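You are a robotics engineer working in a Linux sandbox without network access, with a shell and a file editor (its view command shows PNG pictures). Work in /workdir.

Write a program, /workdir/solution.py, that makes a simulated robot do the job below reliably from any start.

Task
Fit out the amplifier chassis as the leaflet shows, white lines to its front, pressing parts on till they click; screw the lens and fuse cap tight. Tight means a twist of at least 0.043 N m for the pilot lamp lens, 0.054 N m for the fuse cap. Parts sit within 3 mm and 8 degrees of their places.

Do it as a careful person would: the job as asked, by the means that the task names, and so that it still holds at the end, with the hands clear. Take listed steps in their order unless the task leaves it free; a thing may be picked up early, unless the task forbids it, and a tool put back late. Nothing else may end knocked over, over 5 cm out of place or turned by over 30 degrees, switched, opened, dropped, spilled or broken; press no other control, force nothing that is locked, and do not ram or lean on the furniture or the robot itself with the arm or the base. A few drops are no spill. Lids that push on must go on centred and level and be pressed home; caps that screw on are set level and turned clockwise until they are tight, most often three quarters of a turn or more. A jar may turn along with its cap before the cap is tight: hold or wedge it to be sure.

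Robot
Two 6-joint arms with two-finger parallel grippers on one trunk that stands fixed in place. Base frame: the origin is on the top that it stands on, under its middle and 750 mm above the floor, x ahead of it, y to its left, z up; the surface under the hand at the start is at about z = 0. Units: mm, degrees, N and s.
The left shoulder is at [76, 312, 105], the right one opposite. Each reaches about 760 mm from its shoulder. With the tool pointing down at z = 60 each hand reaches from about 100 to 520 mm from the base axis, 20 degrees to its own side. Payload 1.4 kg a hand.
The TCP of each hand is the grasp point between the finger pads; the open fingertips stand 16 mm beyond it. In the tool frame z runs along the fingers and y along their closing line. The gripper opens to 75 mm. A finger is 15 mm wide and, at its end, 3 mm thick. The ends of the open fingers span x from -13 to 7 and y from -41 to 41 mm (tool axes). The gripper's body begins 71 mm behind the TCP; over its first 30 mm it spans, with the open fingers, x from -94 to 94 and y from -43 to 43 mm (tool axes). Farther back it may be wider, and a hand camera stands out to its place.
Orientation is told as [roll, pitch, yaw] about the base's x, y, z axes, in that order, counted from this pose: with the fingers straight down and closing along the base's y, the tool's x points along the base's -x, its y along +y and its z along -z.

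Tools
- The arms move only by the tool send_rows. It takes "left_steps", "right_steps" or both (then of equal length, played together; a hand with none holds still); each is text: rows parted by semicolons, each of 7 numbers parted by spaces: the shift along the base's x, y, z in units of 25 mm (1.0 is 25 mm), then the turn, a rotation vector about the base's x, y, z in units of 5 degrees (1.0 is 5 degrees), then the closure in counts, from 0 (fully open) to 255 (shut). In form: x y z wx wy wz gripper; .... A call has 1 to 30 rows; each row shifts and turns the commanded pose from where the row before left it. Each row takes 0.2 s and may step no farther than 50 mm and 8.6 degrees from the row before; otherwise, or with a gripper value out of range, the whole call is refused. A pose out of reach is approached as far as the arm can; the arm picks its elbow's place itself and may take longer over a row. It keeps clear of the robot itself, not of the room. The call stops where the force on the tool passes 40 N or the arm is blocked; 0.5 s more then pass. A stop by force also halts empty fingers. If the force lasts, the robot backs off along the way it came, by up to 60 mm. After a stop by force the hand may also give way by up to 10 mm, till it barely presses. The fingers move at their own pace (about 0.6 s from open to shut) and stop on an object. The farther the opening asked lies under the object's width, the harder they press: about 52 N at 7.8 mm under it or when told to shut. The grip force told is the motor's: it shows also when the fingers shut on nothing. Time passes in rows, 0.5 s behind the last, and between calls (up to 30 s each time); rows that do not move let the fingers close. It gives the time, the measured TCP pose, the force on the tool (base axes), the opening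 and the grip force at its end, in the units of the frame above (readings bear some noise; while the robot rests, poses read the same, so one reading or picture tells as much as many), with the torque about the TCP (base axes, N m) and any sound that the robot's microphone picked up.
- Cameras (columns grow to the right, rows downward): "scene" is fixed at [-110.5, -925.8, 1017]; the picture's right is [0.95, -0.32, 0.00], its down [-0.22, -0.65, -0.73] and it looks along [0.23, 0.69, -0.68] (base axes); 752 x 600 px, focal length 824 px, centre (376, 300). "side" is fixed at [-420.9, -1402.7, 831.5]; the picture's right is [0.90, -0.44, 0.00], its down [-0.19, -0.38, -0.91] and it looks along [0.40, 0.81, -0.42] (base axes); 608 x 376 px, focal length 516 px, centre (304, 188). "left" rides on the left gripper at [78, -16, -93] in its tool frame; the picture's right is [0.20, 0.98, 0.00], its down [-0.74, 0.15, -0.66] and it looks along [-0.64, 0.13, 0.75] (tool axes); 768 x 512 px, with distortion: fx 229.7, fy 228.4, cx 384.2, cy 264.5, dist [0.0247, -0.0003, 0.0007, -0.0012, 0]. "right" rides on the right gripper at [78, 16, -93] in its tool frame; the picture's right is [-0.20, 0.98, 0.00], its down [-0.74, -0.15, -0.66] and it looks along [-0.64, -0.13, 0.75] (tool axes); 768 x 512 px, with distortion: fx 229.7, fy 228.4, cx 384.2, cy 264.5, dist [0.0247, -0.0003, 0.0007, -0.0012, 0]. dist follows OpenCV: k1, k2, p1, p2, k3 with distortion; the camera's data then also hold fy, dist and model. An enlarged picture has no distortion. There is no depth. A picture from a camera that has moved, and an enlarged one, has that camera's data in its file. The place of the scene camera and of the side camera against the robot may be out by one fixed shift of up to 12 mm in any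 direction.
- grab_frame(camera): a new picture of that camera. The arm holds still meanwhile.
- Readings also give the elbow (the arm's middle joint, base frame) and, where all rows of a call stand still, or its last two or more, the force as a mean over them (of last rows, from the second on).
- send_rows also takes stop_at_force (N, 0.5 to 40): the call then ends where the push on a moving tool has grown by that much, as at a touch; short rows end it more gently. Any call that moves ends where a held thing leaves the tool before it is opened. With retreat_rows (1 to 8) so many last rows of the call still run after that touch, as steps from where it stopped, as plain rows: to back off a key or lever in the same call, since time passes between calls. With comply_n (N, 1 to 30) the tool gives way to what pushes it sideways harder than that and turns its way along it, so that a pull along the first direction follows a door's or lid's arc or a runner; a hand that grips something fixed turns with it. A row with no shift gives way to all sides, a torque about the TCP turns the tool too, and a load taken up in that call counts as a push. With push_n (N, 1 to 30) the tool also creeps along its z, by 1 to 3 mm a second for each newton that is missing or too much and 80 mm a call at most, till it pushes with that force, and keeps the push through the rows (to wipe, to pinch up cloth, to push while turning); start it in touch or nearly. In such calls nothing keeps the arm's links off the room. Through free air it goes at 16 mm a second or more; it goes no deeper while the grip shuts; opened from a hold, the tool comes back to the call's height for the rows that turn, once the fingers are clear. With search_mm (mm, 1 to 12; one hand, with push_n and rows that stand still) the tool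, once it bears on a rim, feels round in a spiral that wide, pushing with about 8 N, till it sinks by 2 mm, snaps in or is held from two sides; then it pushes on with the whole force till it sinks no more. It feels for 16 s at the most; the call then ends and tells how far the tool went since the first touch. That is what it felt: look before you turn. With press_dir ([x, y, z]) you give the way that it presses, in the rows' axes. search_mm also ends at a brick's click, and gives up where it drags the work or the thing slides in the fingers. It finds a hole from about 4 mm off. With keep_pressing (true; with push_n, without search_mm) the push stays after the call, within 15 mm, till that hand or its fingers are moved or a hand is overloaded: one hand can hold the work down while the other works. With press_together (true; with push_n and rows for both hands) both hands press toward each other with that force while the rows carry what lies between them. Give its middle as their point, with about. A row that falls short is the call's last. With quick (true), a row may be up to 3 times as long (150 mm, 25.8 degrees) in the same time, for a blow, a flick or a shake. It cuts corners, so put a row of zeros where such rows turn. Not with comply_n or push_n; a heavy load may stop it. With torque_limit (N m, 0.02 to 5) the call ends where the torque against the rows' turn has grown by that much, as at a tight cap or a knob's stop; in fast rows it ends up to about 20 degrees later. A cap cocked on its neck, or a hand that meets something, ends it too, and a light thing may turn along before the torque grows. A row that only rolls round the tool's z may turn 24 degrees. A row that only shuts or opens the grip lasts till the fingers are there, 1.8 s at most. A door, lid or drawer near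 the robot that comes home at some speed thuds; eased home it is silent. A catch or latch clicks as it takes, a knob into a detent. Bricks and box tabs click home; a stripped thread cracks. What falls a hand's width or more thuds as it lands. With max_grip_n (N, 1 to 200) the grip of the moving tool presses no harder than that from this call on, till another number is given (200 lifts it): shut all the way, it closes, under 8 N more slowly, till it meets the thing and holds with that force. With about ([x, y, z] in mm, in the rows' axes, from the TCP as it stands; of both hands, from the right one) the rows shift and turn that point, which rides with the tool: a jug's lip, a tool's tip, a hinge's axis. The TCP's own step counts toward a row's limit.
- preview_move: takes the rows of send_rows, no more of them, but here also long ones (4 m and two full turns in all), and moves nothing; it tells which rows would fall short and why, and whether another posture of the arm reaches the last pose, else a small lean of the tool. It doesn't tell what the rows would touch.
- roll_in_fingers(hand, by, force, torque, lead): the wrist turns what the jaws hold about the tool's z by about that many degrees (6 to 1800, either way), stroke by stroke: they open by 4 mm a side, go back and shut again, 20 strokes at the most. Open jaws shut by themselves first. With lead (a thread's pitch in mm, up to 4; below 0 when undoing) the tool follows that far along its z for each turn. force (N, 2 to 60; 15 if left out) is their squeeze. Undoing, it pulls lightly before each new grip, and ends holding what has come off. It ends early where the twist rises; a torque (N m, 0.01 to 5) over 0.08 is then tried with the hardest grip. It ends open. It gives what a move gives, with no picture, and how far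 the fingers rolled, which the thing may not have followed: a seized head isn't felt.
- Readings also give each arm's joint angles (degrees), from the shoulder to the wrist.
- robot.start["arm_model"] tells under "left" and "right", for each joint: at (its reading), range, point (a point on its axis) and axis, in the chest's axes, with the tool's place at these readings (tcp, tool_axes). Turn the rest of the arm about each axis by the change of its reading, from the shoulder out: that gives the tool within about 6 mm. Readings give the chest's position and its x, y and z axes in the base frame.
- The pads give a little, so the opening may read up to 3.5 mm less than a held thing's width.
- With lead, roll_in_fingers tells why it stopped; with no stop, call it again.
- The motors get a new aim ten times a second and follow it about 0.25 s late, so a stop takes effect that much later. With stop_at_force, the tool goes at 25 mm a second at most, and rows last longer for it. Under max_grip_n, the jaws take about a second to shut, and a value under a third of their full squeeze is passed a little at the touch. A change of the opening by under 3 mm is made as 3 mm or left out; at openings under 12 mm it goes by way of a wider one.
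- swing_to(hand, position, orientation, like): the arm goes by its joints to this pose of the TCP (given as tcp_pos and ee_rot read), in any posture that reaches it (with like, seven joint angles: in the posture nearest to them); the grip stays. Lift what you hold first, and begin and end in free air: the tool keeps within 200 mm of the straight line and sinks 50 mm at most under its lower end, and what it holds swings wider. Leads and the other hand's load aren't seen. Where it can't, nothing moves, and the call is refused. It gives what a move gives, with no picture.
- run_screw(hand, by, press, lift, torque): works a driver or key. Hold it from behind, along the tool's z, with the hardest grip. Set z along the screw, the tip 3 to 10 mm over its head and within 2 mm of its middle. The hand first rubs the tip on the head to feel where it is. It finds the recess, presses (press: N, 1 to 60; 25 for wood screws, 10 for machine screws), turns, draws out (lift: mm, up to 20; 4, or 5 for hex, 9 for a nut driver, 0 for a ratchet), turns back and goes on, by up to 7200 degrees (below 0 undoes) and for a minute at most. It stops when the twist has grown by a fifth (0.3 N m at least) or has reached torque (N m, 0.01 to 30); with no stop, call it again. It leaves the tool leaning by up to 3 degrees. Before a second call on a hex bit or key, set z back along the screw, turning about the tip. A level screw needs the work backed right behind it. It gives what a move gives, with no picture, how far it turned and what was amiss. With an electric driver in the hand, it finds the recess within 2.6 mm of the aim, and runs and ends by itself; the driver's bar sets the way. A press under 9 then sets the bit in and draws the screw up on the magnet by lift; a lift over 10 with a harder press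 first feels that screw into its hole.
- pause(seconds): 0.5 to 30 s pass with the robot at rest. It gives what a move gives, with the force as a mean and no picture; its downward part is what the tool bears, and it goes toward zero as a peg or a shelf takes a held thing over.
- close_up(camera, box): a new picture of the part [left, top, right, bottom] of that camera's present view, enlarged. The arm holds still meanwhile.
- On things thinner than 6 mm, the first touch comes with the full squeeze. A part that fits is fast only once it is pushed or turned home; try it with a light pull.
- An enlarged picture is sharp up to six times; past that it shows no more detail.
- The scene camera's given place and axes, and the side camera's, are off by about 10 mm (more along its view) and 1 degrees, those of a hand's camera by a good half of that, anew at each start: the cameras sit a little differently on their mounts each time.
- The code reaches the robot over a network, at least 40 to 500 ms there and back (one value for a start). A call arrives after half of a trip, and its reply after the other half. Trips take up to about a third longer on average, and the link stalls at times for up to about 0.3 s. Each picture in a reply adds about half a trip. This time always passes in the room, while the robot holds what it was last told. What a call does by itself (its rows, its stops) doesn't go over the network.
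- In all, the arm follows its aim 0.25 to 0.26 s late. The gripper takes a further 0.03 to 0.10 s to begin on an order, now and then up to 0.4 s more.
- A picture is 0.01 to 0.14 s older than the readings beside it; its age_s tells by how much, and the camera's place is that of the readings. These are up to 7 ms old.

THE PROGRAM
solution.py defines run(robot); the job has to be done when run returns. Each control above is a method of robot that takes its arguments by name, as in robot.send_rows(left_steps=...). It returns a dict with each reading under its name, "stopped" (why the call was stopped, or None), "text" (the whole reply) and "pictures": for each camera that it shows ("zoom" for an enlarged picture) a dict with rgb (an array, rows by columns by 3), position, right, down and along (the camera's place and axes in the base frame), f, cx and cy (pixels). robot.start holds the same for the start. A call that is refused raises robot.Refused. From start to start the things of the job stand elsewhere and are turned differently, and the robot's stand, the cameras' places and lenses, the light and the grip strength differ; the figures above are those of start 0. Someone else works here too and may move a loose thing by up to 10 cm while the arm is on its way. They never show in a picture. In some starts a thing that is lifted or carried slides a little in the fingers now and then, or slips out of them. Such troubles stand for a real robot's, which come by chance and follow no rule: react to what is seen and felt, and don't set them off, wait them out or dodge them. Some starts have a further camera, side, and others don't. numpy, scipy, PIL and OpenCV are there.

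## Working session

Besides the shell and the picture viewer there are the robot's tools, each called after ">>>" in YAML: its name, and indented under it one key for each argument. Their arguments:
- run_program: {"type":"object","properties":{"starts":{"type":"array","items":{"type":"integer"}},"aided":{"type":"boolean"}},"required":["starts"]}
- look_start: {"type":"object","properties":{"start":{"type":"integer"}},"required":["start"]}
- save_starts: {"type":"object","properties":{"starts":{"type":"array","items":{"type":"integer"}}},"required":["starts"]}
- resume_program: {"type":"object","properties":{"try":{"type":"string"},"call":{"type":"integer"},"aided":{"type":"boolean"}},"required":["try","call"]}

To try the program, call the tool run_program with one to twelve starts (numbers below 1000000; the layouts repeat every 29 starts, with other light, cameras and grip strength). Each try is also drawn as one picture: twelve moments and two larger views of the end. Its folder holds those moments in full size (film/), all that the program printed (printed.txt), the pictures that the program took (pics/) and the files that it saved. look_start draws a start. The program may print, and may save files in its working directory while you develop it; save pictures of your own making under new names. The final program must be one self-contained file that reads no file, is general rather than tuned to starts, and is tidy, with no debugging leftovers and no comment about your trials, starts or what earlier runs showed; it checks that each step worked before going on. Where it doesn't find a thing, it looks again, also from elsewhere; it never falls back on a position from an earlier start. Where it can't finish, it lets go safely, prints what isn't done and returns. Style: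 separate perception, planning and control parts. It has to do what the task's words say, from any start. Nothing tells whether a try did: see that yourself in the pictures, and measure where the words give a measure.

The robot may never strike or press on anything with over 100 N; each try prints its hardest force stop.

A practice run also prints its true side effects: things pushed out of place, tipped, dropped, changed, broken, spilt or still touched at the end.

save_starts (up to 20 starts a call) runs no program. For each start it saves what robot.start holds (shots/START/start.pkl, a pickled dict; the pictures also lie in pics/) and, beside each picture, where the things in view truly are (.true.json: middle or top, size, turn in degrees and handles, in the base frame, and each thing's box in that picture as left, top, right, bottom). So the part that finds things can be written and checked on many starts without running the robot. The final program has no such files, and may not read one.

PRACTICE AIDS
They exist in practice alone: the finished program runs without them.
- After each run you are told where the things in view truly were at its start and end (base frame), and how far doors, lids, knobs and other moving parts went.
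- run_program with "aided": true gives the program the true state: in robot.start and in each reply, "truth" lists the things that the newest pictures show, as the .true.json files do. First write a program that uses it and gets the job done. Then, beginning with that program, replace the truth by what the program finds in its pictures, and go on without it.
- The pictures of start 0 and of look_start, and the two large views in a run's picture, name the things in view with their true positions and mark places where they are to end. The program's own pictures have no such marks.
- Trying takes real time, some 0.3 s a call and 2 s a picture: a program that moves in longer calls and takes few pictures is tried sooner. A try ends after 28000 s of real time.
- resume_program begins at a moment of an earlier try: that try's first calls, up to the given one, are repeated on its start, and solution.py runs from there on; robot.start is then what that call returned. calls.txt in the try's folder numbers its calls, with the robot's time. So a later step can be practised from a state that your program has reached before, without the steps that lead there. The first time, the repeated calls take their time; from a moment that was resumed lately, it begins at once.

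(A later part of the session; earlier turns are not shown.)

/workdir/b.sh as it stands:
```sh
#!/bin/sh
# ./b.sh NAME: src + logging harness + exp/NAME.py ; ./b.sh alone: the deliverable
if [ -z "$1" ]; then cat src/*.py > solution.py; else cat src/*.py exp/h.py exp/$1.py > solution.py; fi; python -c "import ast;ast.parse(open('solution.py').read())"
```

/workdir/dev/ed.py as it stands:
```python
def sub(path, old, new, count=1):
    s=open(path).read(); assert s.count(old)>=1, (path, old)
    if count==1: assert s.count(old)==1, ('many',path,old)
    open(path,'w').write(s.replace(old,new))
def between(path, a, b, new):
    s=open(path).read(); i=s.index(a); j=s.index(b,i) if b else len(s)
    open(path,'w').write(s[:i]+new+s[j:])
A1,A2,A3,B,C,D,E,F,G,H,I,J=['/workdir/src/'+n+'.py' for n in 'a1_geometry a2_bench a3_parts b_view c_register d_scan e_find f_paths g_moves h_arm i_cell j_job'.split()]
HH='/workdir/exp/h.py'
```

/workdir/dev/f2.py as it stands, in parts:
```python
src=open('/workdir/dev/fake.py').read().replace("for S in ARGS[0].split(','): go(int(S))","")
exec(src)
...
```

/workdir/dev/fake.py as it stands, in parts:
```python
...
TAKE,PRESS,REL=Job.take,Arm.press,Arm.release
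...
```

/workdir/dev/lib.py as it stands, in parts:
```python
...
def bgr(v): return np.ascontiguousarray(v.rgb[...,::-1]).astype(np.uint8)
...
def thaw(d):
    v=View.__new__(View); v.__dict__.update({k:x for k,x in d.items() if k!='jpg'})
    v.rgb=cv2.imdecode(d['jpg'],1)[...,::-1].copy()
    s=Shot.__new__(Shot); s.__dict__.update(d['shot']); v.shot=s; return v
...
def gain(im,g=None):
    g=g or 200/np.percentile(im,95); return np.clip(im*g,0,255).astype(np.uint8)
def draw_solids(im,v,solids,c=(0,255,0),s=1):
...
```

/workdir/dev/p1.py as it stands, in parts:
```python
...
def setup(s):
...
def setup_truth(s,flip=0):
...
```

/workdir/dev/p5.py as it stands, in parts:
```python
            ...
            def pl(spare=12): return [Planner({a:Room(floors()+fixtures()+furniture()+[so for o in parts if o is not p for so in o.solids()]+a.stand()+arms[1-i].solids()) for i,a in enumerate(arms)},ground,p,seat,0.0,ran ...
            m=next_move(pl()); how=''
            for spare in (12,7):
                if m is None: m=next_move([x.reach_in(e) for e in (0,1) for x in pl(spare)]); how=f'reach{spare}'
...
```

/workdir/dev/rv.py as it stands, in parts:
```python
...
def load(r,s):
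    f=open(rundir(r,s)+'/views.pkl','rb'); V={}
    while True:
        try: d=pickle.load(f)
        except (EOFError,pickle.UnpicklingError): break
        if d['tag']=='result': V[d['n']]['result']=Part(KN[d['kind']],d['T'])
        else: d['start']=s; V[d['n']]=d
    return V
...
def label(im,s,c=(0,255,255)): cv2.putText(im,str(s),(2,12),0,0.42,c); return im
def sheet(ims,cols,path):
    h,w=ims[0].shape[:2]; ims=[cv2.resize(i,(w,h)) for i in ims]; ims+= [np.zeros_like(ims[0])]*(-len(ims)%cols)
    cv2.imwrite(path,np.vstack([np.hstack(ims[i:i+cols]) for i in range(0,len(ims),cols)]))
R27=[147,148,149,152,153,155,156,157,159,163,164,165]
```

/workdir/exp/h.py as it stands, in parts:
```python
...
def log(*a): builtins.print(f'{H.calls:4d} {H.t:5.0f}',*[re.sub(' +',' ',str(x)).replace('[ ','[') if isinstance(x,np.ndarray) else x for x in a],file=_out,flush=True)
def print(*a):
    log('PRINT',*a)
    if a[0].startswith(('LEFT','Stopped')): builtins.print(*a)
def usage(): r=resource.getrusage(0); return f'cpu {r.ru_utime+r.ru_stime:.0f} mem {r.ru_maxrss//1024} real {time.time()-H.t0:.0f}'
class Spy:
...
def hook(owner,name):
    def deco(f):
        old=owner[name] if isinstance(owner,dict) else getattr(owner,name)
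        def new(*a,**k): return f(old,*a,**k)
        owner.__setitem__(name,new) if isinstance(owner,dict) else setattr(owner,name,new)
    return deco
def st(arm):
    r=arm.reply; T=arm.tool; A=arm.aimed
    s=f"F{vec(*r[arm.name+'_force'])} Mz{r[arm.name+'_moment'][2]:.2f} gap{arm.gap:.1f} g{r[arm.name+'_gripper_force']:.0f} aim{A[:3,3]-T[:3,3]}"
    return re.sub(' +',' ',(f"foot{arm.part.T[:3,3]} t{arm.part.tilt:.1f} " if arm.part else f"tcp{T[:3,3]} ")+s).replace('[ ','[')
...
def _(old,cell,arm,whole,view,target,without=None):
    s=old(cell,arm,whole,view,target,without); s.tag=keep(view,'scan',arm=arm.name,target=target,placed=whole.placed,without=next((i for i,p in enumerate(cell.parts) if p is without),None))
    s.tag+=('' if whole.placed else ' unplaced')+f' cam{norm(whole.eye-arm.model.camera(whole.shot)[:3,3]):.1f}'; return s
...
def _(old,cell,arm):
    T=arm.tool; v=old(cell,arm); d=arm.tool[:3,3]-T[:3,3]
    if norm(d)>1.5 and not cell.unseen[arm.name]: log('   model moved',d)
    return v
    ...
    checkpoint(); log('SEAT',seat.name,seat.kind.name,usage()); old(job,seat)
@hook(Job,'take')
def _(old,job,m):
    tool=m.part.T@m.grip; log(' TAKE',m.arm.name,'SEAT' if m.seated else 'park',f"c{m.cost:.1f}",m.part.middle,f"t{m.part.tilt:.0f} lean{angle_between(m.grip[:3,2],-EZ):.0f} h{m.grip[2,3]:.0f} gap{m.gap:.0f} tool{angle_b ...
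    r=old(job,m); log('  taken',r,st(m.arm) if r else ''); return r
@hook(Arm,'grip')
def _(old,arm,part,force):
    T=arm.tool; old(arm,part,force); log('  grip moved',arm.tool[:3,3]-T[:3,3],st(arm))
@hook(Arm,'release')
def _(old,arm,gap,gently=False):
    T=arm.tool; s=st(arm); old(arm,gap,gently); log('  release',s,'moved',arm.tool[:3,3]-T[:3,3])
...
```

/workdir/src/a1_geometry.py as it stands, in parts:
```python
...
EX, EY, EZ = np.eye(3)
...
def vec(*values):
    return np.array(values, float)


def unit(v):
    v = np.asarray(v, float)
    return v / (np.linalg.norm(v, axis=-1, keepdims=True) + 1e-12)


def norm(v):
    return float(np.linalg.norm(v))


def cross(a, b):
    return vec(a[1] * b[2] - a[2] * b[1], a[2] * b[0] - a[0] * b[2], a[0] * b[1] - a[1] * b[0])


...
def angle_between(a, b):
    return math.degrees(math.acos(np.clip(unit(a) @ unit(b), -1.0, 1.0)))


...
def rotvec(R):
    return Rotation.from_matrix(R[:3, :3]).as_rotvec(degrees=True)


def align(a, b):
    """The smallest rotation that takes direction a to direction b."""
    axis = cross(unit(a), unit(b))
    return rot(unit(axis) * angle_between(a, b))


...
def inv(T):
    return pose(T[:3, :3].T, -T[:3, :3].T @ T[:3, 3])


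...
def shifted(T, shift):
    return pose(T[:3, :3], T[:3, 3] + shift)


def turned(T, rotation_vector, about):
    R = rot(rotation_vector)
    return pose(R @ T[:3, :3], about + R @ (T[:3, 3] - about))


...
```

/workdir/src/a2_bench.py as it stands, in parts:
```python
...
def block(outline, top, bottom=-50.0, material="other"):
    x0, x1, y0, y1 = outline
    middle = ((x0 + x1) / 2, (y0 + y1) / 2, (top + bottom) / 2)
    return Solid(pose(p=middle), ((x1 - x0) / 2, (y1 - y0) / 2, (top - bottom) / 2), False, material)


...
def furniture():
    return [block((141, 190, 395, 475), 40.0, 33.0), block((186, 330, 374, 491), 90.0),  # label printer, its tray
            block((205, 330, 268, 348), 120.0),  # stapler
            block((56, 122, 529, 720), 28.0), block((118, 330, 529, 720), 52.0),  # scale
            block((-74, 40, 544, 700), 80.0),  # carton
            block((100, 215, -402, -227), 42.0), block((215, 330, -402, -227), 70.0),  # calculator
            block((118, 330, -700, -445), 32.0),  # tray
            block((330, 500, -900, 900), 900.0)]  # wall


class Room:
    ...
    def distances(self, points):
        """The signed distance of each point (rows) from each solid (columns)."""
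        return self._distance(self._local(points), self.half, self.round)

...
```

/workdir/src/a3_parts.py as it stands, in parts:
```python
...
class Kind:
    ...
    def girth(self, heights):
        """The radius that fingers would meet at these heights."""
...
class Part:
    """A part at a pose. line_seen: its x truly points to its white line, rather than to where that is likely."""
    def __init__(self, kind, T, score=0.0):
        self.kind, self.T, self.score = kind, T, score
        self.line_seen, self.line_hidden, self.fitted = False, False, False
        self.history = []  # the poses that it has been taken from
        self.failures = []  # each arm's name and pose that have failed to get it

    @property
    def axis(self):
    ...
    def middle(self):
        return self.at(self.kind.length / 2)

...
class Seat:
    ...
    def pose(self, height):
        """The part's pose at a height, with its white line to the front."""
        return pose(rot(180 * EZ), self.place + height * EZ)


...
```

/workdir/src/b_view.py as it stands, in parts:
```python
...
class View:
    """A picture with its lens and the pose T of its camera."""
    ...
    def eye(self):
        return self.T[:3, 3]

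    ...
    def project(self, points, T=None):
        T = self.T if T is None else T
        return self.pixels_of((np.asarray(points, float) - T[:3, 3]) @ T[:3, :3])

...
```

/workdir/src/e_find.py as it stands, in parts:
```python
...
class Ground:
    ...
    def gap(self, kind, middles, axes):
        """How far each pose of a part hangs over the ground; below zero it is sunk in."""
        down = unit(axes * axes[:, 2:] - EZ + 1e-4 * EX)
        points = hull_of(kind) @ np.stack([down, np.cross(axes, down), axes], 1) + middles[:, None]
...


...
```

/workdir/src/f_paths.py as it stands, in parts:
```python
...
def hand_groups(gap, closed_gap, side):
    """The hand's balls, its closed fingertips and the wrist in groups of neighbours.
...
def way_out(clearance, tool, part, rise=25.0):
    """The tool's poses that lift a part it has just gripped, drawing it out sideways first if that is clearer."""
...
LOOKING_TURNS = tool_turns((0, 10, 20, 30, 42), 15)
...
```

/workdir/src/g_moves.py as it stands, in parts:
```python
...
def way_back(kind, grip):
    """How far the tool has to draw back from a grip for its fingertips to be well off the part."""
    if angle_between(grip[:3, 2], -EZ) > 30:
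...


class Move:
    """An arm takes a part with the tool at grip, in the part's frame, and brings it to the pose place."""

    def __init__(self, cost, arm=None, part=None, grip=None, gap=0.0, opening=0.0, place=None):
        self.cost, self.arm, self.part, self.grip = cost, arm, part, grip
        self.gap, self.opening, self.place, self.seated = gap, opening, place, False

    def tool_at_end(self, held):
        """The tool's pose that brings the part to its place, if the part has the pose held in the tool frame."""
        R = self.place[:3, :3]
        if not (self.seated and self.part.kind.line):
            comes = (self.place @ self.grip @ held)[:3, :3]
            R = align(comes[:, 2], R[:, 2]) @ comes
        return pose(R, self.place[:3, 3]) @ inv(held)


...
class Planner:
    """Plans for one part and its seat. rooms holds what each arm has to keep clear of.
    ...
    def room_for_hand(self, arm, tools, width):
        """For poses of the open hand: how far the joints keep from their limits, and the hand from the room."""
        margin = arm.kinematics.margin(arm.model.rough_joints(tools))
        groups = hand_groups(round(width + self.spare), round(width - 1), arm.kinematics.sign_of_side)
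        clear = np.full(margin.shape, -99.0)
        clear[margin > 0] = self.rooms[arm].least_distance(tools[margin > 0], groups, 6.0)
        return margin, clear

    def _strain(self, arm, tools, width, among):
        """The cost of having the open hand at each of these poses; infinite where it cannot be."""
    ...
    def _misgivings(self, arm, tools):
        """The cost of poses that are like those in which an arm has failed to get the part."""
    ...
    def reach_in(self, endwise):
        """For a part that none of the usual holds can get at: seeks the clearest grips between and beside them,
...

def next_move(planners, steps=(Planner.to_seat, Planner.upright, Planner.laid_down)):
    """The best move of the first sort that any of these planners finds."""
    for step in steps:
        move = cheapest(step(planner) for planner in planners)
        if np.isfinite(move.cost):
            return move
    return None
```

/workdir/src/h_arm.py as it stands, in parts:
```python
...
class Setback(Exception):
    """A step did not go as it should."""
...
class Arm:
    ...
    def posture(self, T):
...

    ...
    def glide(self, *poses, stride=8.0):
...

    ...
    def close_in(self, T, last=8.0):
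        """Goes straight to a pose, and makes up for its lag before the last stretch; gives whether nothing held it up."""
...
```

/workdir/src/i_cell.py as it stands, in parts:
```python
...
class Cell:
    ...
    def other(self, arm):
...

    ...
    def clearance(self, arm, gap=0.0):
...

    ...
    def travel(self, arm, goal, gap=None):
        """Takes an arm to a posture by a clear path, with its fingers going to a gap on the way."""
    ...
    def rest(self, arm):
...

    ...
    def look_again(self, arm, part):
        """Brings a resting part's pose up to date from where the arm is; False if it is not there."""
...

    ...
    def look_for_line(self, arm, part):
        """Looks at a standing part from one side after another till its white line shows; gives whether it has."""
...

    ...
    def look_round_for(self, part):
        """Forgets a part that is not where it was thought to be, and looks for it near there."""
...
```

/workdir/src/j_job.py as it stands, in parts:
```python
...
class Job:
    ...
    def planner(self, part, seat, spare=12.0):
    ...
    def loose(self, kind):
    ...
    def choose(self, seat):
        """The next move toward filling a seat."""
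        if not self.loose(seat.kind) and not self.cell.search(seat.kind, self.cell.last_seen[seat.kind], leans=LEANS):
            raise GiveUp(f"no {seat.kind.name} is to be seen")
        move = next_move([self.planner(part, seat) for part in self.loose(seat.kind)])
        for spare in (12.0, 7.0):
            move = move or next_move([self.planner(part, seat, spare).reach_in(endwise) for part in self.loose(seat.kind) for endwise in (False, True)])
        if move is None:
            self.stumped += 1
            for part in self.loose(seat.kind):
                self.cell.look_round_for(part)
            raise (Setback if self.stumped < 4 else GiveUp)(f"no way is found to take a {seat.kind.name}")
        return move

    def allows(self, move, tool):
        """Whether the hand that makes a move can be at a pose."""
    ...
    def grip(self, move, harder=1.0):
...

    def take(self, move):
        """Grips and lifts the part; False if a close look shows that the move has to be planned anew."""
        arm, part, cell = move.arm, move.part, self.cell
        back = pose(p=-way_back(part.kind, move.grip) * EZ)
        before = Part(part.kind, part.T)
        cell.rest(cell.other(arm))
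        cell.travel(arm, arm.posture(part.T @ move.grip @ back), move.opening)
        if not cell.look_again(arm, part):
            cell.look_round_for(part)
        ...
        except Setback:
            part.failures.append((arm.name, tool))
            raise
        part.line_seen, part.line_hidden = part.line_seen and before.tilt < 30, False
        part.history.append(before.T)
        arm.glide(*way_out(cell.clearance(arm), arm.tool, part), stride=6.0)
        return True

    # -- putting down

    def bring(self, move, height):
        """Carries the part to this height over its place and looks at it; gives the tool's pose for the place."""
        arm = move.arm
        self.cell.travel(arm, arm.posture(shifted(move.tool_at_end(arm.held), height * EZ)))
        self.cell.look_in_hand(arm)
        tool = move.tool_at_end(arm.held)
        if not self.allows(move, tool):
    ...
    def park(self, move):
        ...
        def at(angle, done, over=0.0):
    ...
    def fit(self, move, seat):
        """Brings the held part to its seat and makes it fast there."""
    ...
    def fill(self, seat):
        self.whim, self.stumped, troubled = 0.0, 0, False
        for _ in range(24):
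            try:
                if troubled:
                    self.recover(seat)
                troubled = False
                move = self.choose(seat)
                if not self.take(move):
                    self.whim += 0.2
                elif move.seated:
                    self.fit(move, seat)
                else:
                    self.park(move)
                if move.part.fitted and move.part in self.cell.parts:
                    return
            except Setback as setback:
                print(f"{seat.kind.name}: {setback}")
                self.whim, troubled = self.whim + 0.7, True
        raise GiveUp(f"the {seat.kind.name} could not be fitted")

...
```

```bash
cd /workdir; cat > dev/t67.py <<'EOF'
exec(open('/workdir/dev/rv.py').read())
C=[]
for r,ss in ((27,R27),(24,[29,36,41,65,70,76,87,94,99,120,123,141])):
  for s in ss:
    V=load(r,s)
    for n,d in V.items():
        if d['arm']!='left': continue
        v=View.__new__(View); v.__dict__.update(d); p=vec(120,535,30); px=v.project(p)
        if (p-v.eye)@v.T[:3,2]>50 and 100<px[0]<668 and 60<px[1]<400: C.append((angle_between(v.eye-p,EZ),r,s,n,v.eye.round(),d))
C.sort(key=lambda c:-c[0]); print([(round(c[0]),c[2],c[3],c[4].tolist()) for c in C])
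ims=[]
for c in [C[i] for i in np.linspace(0,len(C)-1,4).astype(int)]:
    v=thaw(c[5]); im=gain(bgr(v)); draw_solids(im,v,furniture()[:6]); ims.append(label(im,f'{c[2]} {c[3]} {c[4]}'))
sheet(ims,2,'/workdir/v/t60.png')
EOF
timeout 400 python dev/t67.py
```

```text
[(88, 157, 46, [-213.0, 404.0, 41.0]), (88, 149, 40, [-207.0, 260.0, 45.0]), (88, 149, 48, [-205.0, 290.0, 45.0]), (88, 149, 55, [-205.0, 290.0, 45.0]), (88, 120, 24, [-198.0, 345.0, 44.0]), (88, 155, 70, [-169.0, 413.0, 43.0]), (88, 156, 59, [-172.0, 334.0, 45.0]), (88, 165, 57, [-209.0, 342.0, 46.0]), (87, 157, 35, [-169.0, 404.0, 45.0]), (87, 155, 34, [-217.0, 379.0, 47.0]), (87, 147, 38, [-210.0, 364.0, 47.0]), (87, 41, 27, [-208.0, 341.0, 49.0]), (87, 148, 52, [-201.0, 308.0, 50.0]), (87, 148, 63, [-201.0, 323.0, 50.0]), (87, 159, 60, [-185.0, 336.0, 49.0]), (87, 156, 34, [-216.0, 365.0, 50.0]), (87, 156, 54, [-201.0, 319.0, 51.0]), (87, 159, 69, [-184.0, 365.0, 49.0]), (87, 152, 79, [-157.0, 446.0, 47.0]), (87, 149, 29, [-228.0, 413.0, 52.0]), (87, 152, 22, [-252.0, 465.0, 53.0]), (87, 159, 47, [-153.0, 396.0, 49.0]), (86, 156, 37, [-247.0, 340.0, 56.0]), (86, 156, 35, [-224.0, 363.0, 55.0]), (86, 41, 20, [-160.0, 314.0, 53.0]), (86, 156, 47, [-194.0, 383.0, 53.0]), (86, 164, 66, [-214.0, 343.0, 58.0]), (86, 152, 46, [-223.0, 411.0, 56.0]), (86, 156, 40, [-232.0, 319.0, 61.0]), (86, 156, 55, [-201.0, 318.0, 59.0]), (86, 155, 27, [-219.0, 379.0, 58.0]), (86, 153, 39, [-194.0, 369.0, 57.0]), (85, 164, 30, [-149.0, 256.0, 61.0]), (85, 159, 48, [-154.0, 396.0, 56.0]), (85, 120, 37, [-327.0, 494.0, 73.0]), (85, 153, 22, [-211.0, 387.0, 65.0]), (84, 165, 35, [-223.0, 418.0, 66.0]), (84, 153, 31, [-210.0, 386.0, 66.0]), (83, 165, 49, [-161.0, 318.0, 73.0]), (83, 163, 31, [-239.0, 351.0, 81.0]), (82, 159, 35,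 [-143.0, 268.0, 80.0]), (82, 147, 49, [-70.0, 302.0, 75.0]), (81, 147, 47, [-68.0, 301.0, 75.0]), (81, 148, 39, [-116.0, 279.0, 84.0]), (80, 156, 23, [7.0, 271.0, 80.0]), (80, 164, 35, [-109.0, 479.0, 71.0]), (64, 153, 28, [-61.0, 464.0, 126.0]), (53, 157, 22, [-39.0, 382.0, 199.0]), (52, 163, 24, [-44.0, 406.0, 196.0]), (50, 148, 20, [170.0, 392.0, 158.0]), (42, 152, 44, [12.0, 530.0, 149.0]), (35, 120, 3, [-13.0, 468.0, 246.0]), (34, 147, 3, [-4.0, 462.0, 242.0]), (34, 163, 3, [-5.0, 466.0, 242.0]), (34, 165, 3, [-3.0, 466.0, 242.0]), (34, 29, 3, [2.0, 462.0, 239.0]), (34, 153, 3, [2.0, 460.0, 240.0]), (33, 149, 3, [-7.0, 467.0, 249.0]), (33, 141, 3, [6.0, 457.0, 242.0]), (33, 155, 3, [-5.0, 467.0, 249.0]), (33, 156, 3, [1.0, 459.0, 250.0]), (33, 148, 3, [1.0, 462.0, 248.0]), (33, 41, 3, [3.0, 463.0, 244.0]), (33, 164, 3, [-1.0, 466.0, 248.0]), (32, 159, 3, [-2.0, 463.0, 254.0]), (32, 99, 3, [4.0, 466.0, 244.0]), (32, 70, 3, [4.0, 465.0, 246.0]), (32, 76, 3, [0.0, 471.0, 247.0]), (32, 87, 3, [1.0, 466.0, 252.0]), (31, 157, 3, [1.0, 470.0, 254.0]), (29, 120, 4, [50.0, 435.0, 248.0]), (29, 163, 4, [53.0, 436.0, 247.0]), (28, 148, 4, [60.0, 431.0, 252.0]), (28, 159, 4, [51.0, 433.0, 258.0]), (28, 165, 4, [59.0, 436.0, 247.0]), (28, 70, 4, [62.0, 432.0, 251.0]), (28, 164, 4, [60.0, 434.0, 250.0]), (28, 149, 4, [53.0, 437.0, 253.0]), (28, 76, 4, [57.0, 436.0, 251.0]), (28, 76, 18, [42.0, 444.0, 256.0]), (26, 157, 4, [60.0, 440.0, 257.0]), (26, 148, 5, [85.0, 436.0, 244.0])]
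```

View /workdir/v/t60.png

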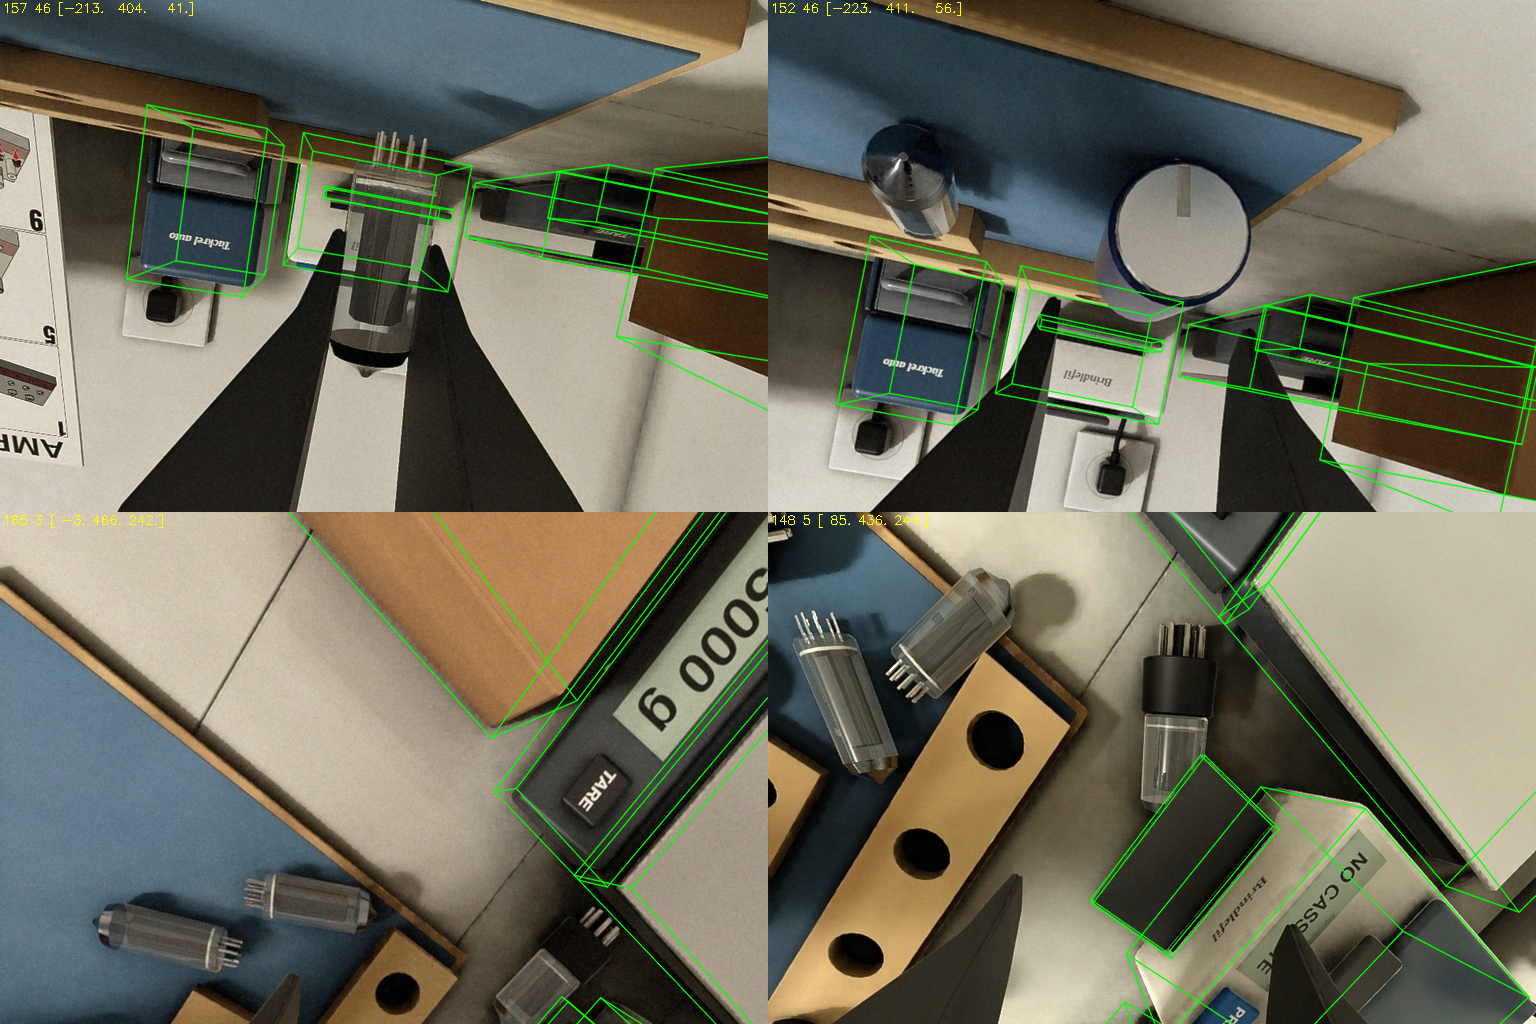

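```bash
cd /workdir; cat > /tmp/e4.py <<'EOF'
exec(open('/workdir/dev/ed.py').read())
sub(A2,"block((118, 330, 529, 720), 52.0),  # scale","block((118, 330, 529, 720), 52.0), block((66, 106, 540, 720), 33.0),  # scale")
sub(G,'''    """An arm takes a part with the tool at grip, in the part's frame, and brings it to the pose place."""''',
'''    """An arm takes a part with the tool at grip, in the part's frame, and brings it to the pose place.

    With a stroke, the closed fingertips only roll the part, by going this far over it."""''')
sub(G,"opening=0.0, place=None):\n        self.cost, self.arm, self.part, self.grip = cost, arm, part, grip\n","opening=0.0, place=None, stroke=None):\n        self.cost, self.arm, self.part, self.grip, self.stroke = cost, arm, part, grip, stroke\n")
sub(G,"hand_groups(round(width + self.spare), round(width - 1), arm","hand_groups(round(width + self.spare * (width > 0)), round(width - 1), arm")
sub(G,'''

def next_move(''','''
    def rolled_aside(self):
        """The best stroke that rolls a lying part away from what it lies against."""
        part, best, height = self.part, Move(np.inf), 0.55 * self.kind.length
        radius, line = float(self.kind.girth(height)), np.linspace(part.at(5), part.at(self.kind.length - 5), 7)
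        tips = np.array([(x, y, 16.0) for x in (-8, 7) for y in (-3, 3)]) @ LOOKING_TURNS.transpose(0, 2, 1)
        bearing = tips[..., 2:] < tips[..., 2:].min(1, keepdims=True) + 0.5
        tools = np.array([pose(R, part.at(height) + radius * EZ - tip) for R, tip in zip(LOOKING_TURNS, (tips * bearing).sum(1) / bearing.sum(1))])
        for (arm, room), way in itertools.product(self.rooms.items(), (1, -1)) if part.tilt > 70 else ():
            push = way * unit(cross(EZ, part.axis))
            beside = np.array([s.T[2, 3] + s.half[2] for s in room.solids]) > part.middle[2] - radius / 2
            before, after = (room.distances(line + far * push)[:, beside].min() for far in (0, radius))
            stroke = push * (1.2 * radius + 12)
            costs = self._misgivings(arm, tools) + self.whim * self.random.random(len(tools)) + before - after
            for step in (0 * EZ, stroke, 38 * EZ) if after > before + 3 else ():
                costs += self._strain(arm, pose(p=step) @ tools, 0, np.isfinite(costs))
            if after > before + 3 and costs.min() < best.cost:
                best = Move(costs.min(), arm, part, inv(part.T) @ tools[costs.argmin()], place=shifted(part.T, stroke / 2), stroke=stroke)
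        return best


def next_move(''')
between(J,"        move = next_move([self.planner(part, seat) for part in self.loose(seat.kind)])","        if move is None:\n            self.stumped",'''        def planners(spare=12.0):
            return [self.planner(part, seat, spare) for part in self.loose(seat.kind)]

        def reaching(spare):
            return [planner.reach_in(endwise) for endwise in (False, True) for planner in planners(spare)]

        move = (next_move(planners()) or next_move(planners(), [Planner.rolled_aside]) or next_move(reaching(12.0))
                or next_move(reaching(7.0)))
''')
between(J,"    def take(self, move):","    # -- putting down",'''    def approach(self, move):
        """Brings the hand before the part and has a close look; gives the tool's pose on the part,
        or None if the move has to be planned anew."""
        arm, part, cell = move.arm, move.part, self.cell
        back = pose(p=-way_back(part.kind, move.grip) * EZ)
        before = Part(part.kind, part.T)
        cell.rest(cell.other(arm))
        cell.travel(arm, arm.posture(part.T @ move.grip @ back), move.opening)
        if not cell.look_again(arm, part):
            cell.look_round_for(part)
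            return None
        if move.seated and part.kind.line and not part.line_seen:
            part.line_hidden = not cell.look_for_line(arm, part)
            return None
        tool = shifted(turned(before.T, rotvec(align(before.axis, part.axis)), before.middle), part.middle - before.middle) @ move.grip
        if (norm(part.middle - before.middle) > 8 or angle_between(part.axis, before.axis) > 12
                or not self.allows(move, tool) or not self.allows(move, move.tool_at_end(inv(tool) @ part.T))):
            return None
        arm.aim = arm.read
        arm.glide(tool @ back)
        return tool

    def roll(self, move, tool):
        """Rolls a lying part under the fingertips."""
        arm, part = move.arm, move.part
        part.failures.append((arm.name, tool))
        arm.close_in(shifted(tool, 3 * EZ))
        start = shifted(tool, -4.5 * EZ)
        arm.glide(start, start, start, shifted(start, move.stroke), shifted(start, move.stroke), stride=2.0)
        arm.glide(shifted(tool, move.stroke + 10 * EZ), stride=2.0)
        part.T = move.place
        if not self.cell.look_again(arm, part):
            self.cell.look_round_for(part)

    def take(self, move, tool):
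        """Grips and lifts the part."""
        arm, part = move.arm, move.part
        try:
            if not arm.close_in(tool):
                raise Setback(f"the fingers met something on their way to the {part.kind.name}")
            self.grip(move)
        except Setback:
            part.failures.append((arm.name, tool))
            raise
        part.line_seen, part.line_hidden = part.line_seen and part.tilt < 30, False
        part.history.append(part.T)
        arm.glide(*way_out(self.cell.clearance(arm), arm.tool, part), stride=6.0)

''')
sub(J,'''                if not self.take(move):
                    self.whim += 0.2
                elif move.seated:
                    self.fit(move, seat)
                else:
                    self.park(move)
''','''                tool = self.approach(move)
                if tool is None:
                    self.whim += 0.2
                elif move.stroke is not None:
                    self.roll(move, tool)
                else:
                    self.take(move, tool)
                    self.fit(move, seat) if move.seated else self.park(move)
''')
sub(HH,"@hook(Job,'take')\ndef _(old,job,m):","@hook(Job,'take')\ndef _(old,job,m,tool): old(job,m,tool); log('  taken',st(m.arm))\n@hook(Job,'roll')\ndef _(old,job,m,tool):\n    H.loud=True\n    try: old(job,m,tool)\n    finally: H.loud=False\n@hook(Job,'approach')\ndef _(old,job,m):")
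sub(HH,"'SEAT' if m.seated else 'park'","'SEAT' if m.seated else 'park' if m.stroke is None else 'ROLL'")
sub(HH,"    r=old(job,m); log('  taken',r,st(m.arm) if r else ''); return r","    r=old(job,m)\n    if r is None: log('  replan')\n    return r")
sub('/workdir/dev/p5.py',"m=next_move(pl()); how=''","m=next_move(pl()); how=''\n            if m is None: m=next_move(pl(),[Planner.rolled_aside]); how='roll'")
EOF
python /tmp/e4.py; (timeout 560 python dev/p5.py 0,1,5,6,9,13 7 > /tmp/p5a.txt 2>&1 &) ; timeout 560 python dev/p5.py 15,16,17,22,23,26 7 > /tmp/p5b.txt 2>&1; sleep 45; cat /tmp/p5a.txt /tmp/p5b.txt
```

```text
   0 0 power tube roll [158. 486.  16.] 105 gap 0 cost 1 lean 95
0 moves 17 cpu 21
   0 1 power tube roll [158. 486.  16.] -75 gap 0 cost 1 lean 80
0 moves 18 cpu 24
   1 0 capacitor roll [ 18. 528.  16.] 3 gap 0 cost -1 lean 91
1 moves 16 cpu 32
   1 1 capacitor roll [ 18. 528.  16.] -177 gap 0 cost -1 lean 89
1 moves 13 cpu 17
   5 0 rectifier roll [161. 485.  15.] 105 gap 0 cost 14 lean 109
5 moves 19 cpu 36
   5 1 rectifier roll [161. 485.  15.] -75 gap 0 cost 14 lean 80
5 moves 19 cpu 24
   6 0 power tube reach12 [154. 453.  15.] 108 gap 28 cost 55 lean 92
6 moves 11 cpu 13
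6 moves 13 cpu 13
   9 0 preamp tube roll [122. 219.  10.] 51 gap 0 cost -8 lean 90
   9 0 preamp tube roll [131. 211.  10.] 51 gap 0 cost -8 lean 90
9 moves 20 cpu 33
   9 1 preamp tube roll [122. 219.  10.] -129 gap 0 cost -8 lean 90
   9 1 preamp tube roll [131. 211.  10.] -129 gap 0 cost -8 lean 90
9 moves 17 cpu 21
   13 0 power tube roll [-28. 522.  16.] 177 gap 0 cost -10 lean 91
   13 0 preamp tube reach12 [ 27. 215.  19.] -175 gap 20 cost 59 lean 78
13 moves 18 cpu 21
   13 1 power tube roll [-28. 522.  16.] -3 gap 0 cost -10 lean 89
   13 1 preamp tube reach12 [ 27. 215.  19.] 5 gap 20 cost 59 lean 99
13 moves 15 cpu 10
   15 0 preamp tube reach12 [ 37. 314.  19.] 91 gap 57 cost 52 lean 90
15 moves 17 cpu 28
   15 1 preamp tube reach12 [ 37. 314.  19.] -89 gap 57 cost 70 lean 90
15 moves 17 cpu 28
   16 0 preamp tube roll [ 87. 519.  10.] -177 gap 0 cost -8 lean 80
   16 0 preamp tube roll [ 88. 507.  10.] -177 gap 0 cost -9 lean 90
16 moves 14 cpu 12
   16 1 preamp tube roll [ 87. 519.  10.] 3 gap 0 cost -8 lean 100
   16 1 preamp tube roll [ 88. 507.  10.] 3 gap 0 cost -9 lean 90
16 moves 16 cpu 18
   17 0 power tube roll [-12. 527.  15.] -168 gap 0 cost -13 lean 82
17 moves 14 cpu 15
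   17 1 power tube roll [-12. 527.  15.] 12 gap 0 cost -13 lean 98
17 moves 16 cpu 21
22 moves 13 cpu 10
   22 1 power tube reach12 [120. 401.  15.] 98 gap 32 cost 70 lean 122
22 moves 16 cpu 26
   23 0 power tube reach12 [165. 441.  15.] -65 gap 19 cost 65 lean 92
23 moves 14 cpu 18
   23 1 power tube reach12 [165. 441.  15.] 115 gap 28 cost 63 lean 86
23 moves 16 cpu 22
   26 0 preamp tube reach12 [ 41. 393.  19.] 92 gap 57 cost 51 lean 90
26 moves 15 cpu 18
   26 1 preamp tube reach12 [ 41. 393.  19.] -88 gap 57 cost 53 lean 90
26 moves 15 cpu 20
```

```bash
cd /workdir; cat > /tmp/e5.py <<'EOF'
exec(open('/workdir/dev/ed.py').read())
sub(A3,"        self.failures = []  # each arm's name and pose that have failed to get it\n","        self.failures = []  # each arm's name and pose that have failed to get it\n        self.rolls = 0\n")
sub(G,"if part.tilt > 70 else ():","if part.tilt > 70 and part.rolls < 4 else ():")
sub(J,"        part.failures.append((arm.name, tool))\n        arm.close_in(shifted(tool, 3 * EZ))","        part.rolls += 1\n        arm.close_in(shifted(tool, 3 * EZ))")
EOF
python /tmp/e5.py; cat dev/fake.py
```

```text
import sys
ARGS=sys.argv[1:]; sys.argv=['x']
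exec(open('/workdir/dev/p1.py').read().split("if __name__")[0])
import traceback
class Fake:
    class Refused(Exception): pass
    def __init__(s,st):
        s.start=st; s.t=0; s.calls=0; s.pics=0
        s.cmd={n:pose_from_reading(st[n+'_tcp_pos'],st[n+'_ee_rot']) for n in('left','right')}; s.at=dict(s.cmd); s.gap={n:75.0 for n in s.cmd}; s.turn=0; s.worst=(99,''); s.snapped=set()
    def reply(s,stopped=None,text=''):
        r={'stopped':stopped,'text':text}; s.calls+=1
        for n,T in s.at.items():
            r[n+'_tcp_pos']=T[:3,3]; r[n+'_ee_rot']=Rotation.from_matrix(T[:3,:3]@TOOL_DOWN.T).as_euler('xyz',degrees=True); r[n+'_finger_gap']=s.gap[n]; r[n+'_joint angles']=[0]*7
        return r
    def pause(s,seconds): s.t+=seconds; return s.reply()
    def send_rows(s,left_steps=None,right_steps=None,torque_limit=None,max_grip_n=None):
        n='left' if left_steps else 'right'; arm=next(a for a in s.job.cell.arms if a.name==n); text=''; s.t+=0.6
        rows=[vec(*r.split()) for r in (left_steps or right_steps).split(';')]; assert len(rows)<=30
        for r in rows:
            if not np.isfinite(r).all(): raise ValueError('nan row')
            if norm(r[:3])>2 or norm(r[3:6])*5>8.6: print('   REFUSED',r); raise s.Refused('row too long')
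        for r in rows:
            s.t+=0.2; C=s.cmd[n]=pose(rot(r[3:6]*5)@s.cmd[n][:3,:3],s.cmd[n][:3,3]+25*r[:3]); q=arm.kinematics.inverse(C)
            if np.isnan(q).any(): print('   NAN pose',n,C[:3,3],arm.q); continue
            want=75*(1-r[6]/255)
            if want>s.gap[n] or r[6]<255: s.gap[n]=want
            elif not arm.part: s.gap[n]=s.move.gap
            pressing=False
            if arm.part:
                seat=s.job.seats[0]
                if getattr(s,'pressing',None) is not None:
                    pressing=True; text='heard: snap'; s.snapped.add(arm.part); continue
                P=Part(arm.part.kind,arm.model.tool(q,arm.play)@arm.held)
                if arm.part in s.snapped: continue
                g=P.T[2,3]-seat.home-0.8 if norm((P.T[:3,3]-seat.place)[:2])<9 else s.job.cell.ground.gap(P.kind,P.middle[None],P.axis[None])[0]+0.0
                if g<0 and (g>-16 or norm((P.T[:3,3]-seat.place)[:2])<9): C=shifted(C,-g*EZ)
                if torque_limit:
                    s.turn-=r[5]*5
                    if s.turn>1100: s.cmd[n]=s.at[n]; return s.reply('the torque grew')
            if arm.kinematics.margin(q)<-0.5: print('   LIMIT',n,q)
            s.at[n]=C
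            if s.watch:
                cl=Clearance(arm.model,Room(s.job.cell.things(arm,arm.part or s.move and s.move.part)+s.job.cell.other(arm).solids()),s.gap[n]); q=arm.kinematics.inverse(C); c=cl.of_arm(q)
                if c<s.worst[0]:
                    (sh,el,wr,ro),T=arm.model.chain(q); P=np.concatenate([apply(T,cl.balls[:,:3]),np.linspace(el,wr,7),[(wr+ro)/2]]); d=cl.room.distances(P)-np.r_[cl.balls[:,3],[38]*8][:,None]; i,k=np.unravel_index(d.argmin(),d.shape)
                    s.worst=(round(c,1),s.job.seats[0].name,[f.name for f in traceback.extract_stack()[-6:-2]],round(d.min(),1),cl.balls[i].round() if i<len(cl.balls) else i-len(cl.balls),cl.room.solids[k].T[:3,3].round(),cl.room.solids[k].half.round(),q.round())
        return s.reply(None,text)
def go(S):
    fa,parts=setup(S); st=pickle.load(open(f'/workdir/shots/{S}/start.pkl','rb')); R=Fake(st); job=R.job=Job(R); R.watch=False; R.move=None
    rnd=np.random.default_rng(S); g=globals()
    def survey(cell,arm):
        arm.model.x=fa[cell.arms.index(arm)].model.x; cell.parts=parts; cell.unseen[arm.name]=[]; cell.rest(arm); R.watch=arm.name=='right'
    Cell.survey=survey
    def look(cell,arm,part): R.pics+=2
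    Cell.look_at=look; Cell.look_in_hand=lambda c,a:look(c,a,None)
    Cell.search=lambda *a,**k: print('   search') or False
    def again(part,scan,ground,others):
        if part.kind.line and not part.line_seen and part.tilt<30 and rnd.random()<0.5:
            part.T=part.T@pose(rot(EZ*rnd.normal(0,30))); part.line_seen=True
        return True
    g['find_again']=again; g['find_on_seat']=lambda *a:True
    def take(j,move):
        seat=j.seats[0]; R.move=move; R.turn=0; r=TAKE(j,move)
        if 'v' in ARGS: print('  ',seat.name,move.part.kind.name,move.arm.name,'seat' if move.seated else 'park',r,f't{R.t:.0f}',move.part.middle.round(),'>',move.place[:3,3].round(),f'c{move.cost:.0f} lean{angle_between(move.grip[:3,2],-EZ):.0f} t{angle_between(move.place[:3,2],EZ):.0f}')
        if R.worst[0]<-0.5: print('   near',R.worst)
        R.worst=(99,''); return r
    Job.take=take
    def press(a,q,f):
        R.pressing=True; r=PRESS(a,q,f); R.pressing=None; return r
    Arm.press=press
    def rel(a,gap,gently=False): R.snapped.clear(); REL(a,gap,gently)
    Arm.release=rel
    t0=time.time()
    while job.seats:
        try: job.run() if not R.watch else [ (job.fill(job.seats[0]),job.seats.pop(0))]
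        except (Setback,GiveUp) as e: print('   STOP',e); job.finish(); job.seats.pop(0)
    job.finish()
    print('layout',S,f't {R.t:.0f} calls {R.calls} pics {R.pics} cpu {time.time()-t0:.0f}',flush=True)
TAKE,PRESS,REL=Job.take,Arm.press,Arm.release
for S in ARGS[0].split(','): go(int(S))
```

```bash
cd /workdir; python - <<'EOF'
exec(open('/workdir/dev/ed.py').read())
P='/workdir/dev/fake.py'
sub(P,"fa,parts=setup(S);","fa,parts=setup_truth(S);")
sub(P,"g['find_on_seat']=lambda *a:True","g['find_in_place']=lambda *a:True; Job.is_caught=lambda j,a,t: CAUGHT(j,a,t) or True")
sub(P,"Job.take=take","Job.approach=take")
sub(P,"TAKE,PRESS,REL=Job.take,","CAUGHT=Job.is_caught; TAKE,PRESS,REL=Job.approach,")
sub(P,"'park',r,","'park',r is not None,")
sub(P,"elif not arm.part: s.gap[n]=s.move.gap","elif not arm.part: s.gap[n]=s.move.gap if s.move else 0")
EOF
(timeout 560 python dev/fake.py 1,15,9 > /tmp/fa.txt 2>&1 &) ; timeout 560 python dev/fake.py 16,26,23 > /tmp/fb.txt 2>&1; sleep 20; cat /tmp/fa.txt /tmp/fb.txt
```

```text
layout 1 t 1021 calls 574 pics 182 cpu 117
layout 15 t 1119 calls 620 pics 194 cpu 115
   search
preamp tube: no way is found to take a preamp tube
   search
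   STOP no preamp tube is to be seen
layout 9 t 980 calls 528 pics 170 cpu 89
layout 16 t 1069 calls 581 pics 180 cpu 106
   near (-2.5, 'rectifier socket', ['fill', 'take', 'glide', '_send_all'], np.float64(-2.5), array([-5., 19., -3.,  3.]), array([ 72., 338., -13.]), array([ 20., 110.,  37.]), array([ 46.,  19., 107.,  39.,   0., -89.]))
layout 26 t 1038 calls 567 pics 172 cpu 100
   near (-5.4, 'second power socket', ['fill', 'take', 'glide', '_send_all'], np.float64(-5.4), array([-84.,  20., -53.,  11.]), array([-17., 622.,  15.]), array([57., 78., 65.]), array([ 55.,  35.,  83.,  51.,   9., -60.]))
layout 23 t 1010 calls 534 pics 176 cpu 101
```

```bash
cd /workdir; timeout 300 python dev/fake.py 9 v | grep -B8 -A3 "no way"
```

```text
   capacitor socket capacitor left park True t201 [ 13. 404.  25.] > [ -5. 430.   9.] c21 lean57 t0
   capacitor socket capacitor left seat True t224 [ -5. 430.  43.] > [-5. -4. 61.] c4 lean0 t0
   preamp socket 1 preamp tube left park True t254 [-49. 387.  19.] > [ 25. 175.  59.] c25 lean57 t0
   preamp socket 1 preamp tube left seat True t277 [ 25. 175.  88.] > [ -3. 165.  60.] c3 lean0 t0
   preamp socket 2 preamp tube left park True t295 [-44. 291.  19.] > [-52. 310.  19.] c39 lean90 t90
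   preamp socket 2 preamp tube left park True t316 [-80. 310.  19.] > [-80. 310.   9.] c19 lean50 t0
   preamp socket 2 preamp tube left seat True t338 [-80. 310.  38.] > [ -3. 113.  60.] c3 lean0 t0
   search
preamp tube: no way is found to take a preamp tube
   search
   STOP no preamp tube is to be seen
   preamp tube 1 shield right park True t364 [  80. -335.   41.] > [  25. -260.    9.] c18 lean0 t0
```

```bash
cd /workdir
./b.sh x3
```

```text
(no output)
```

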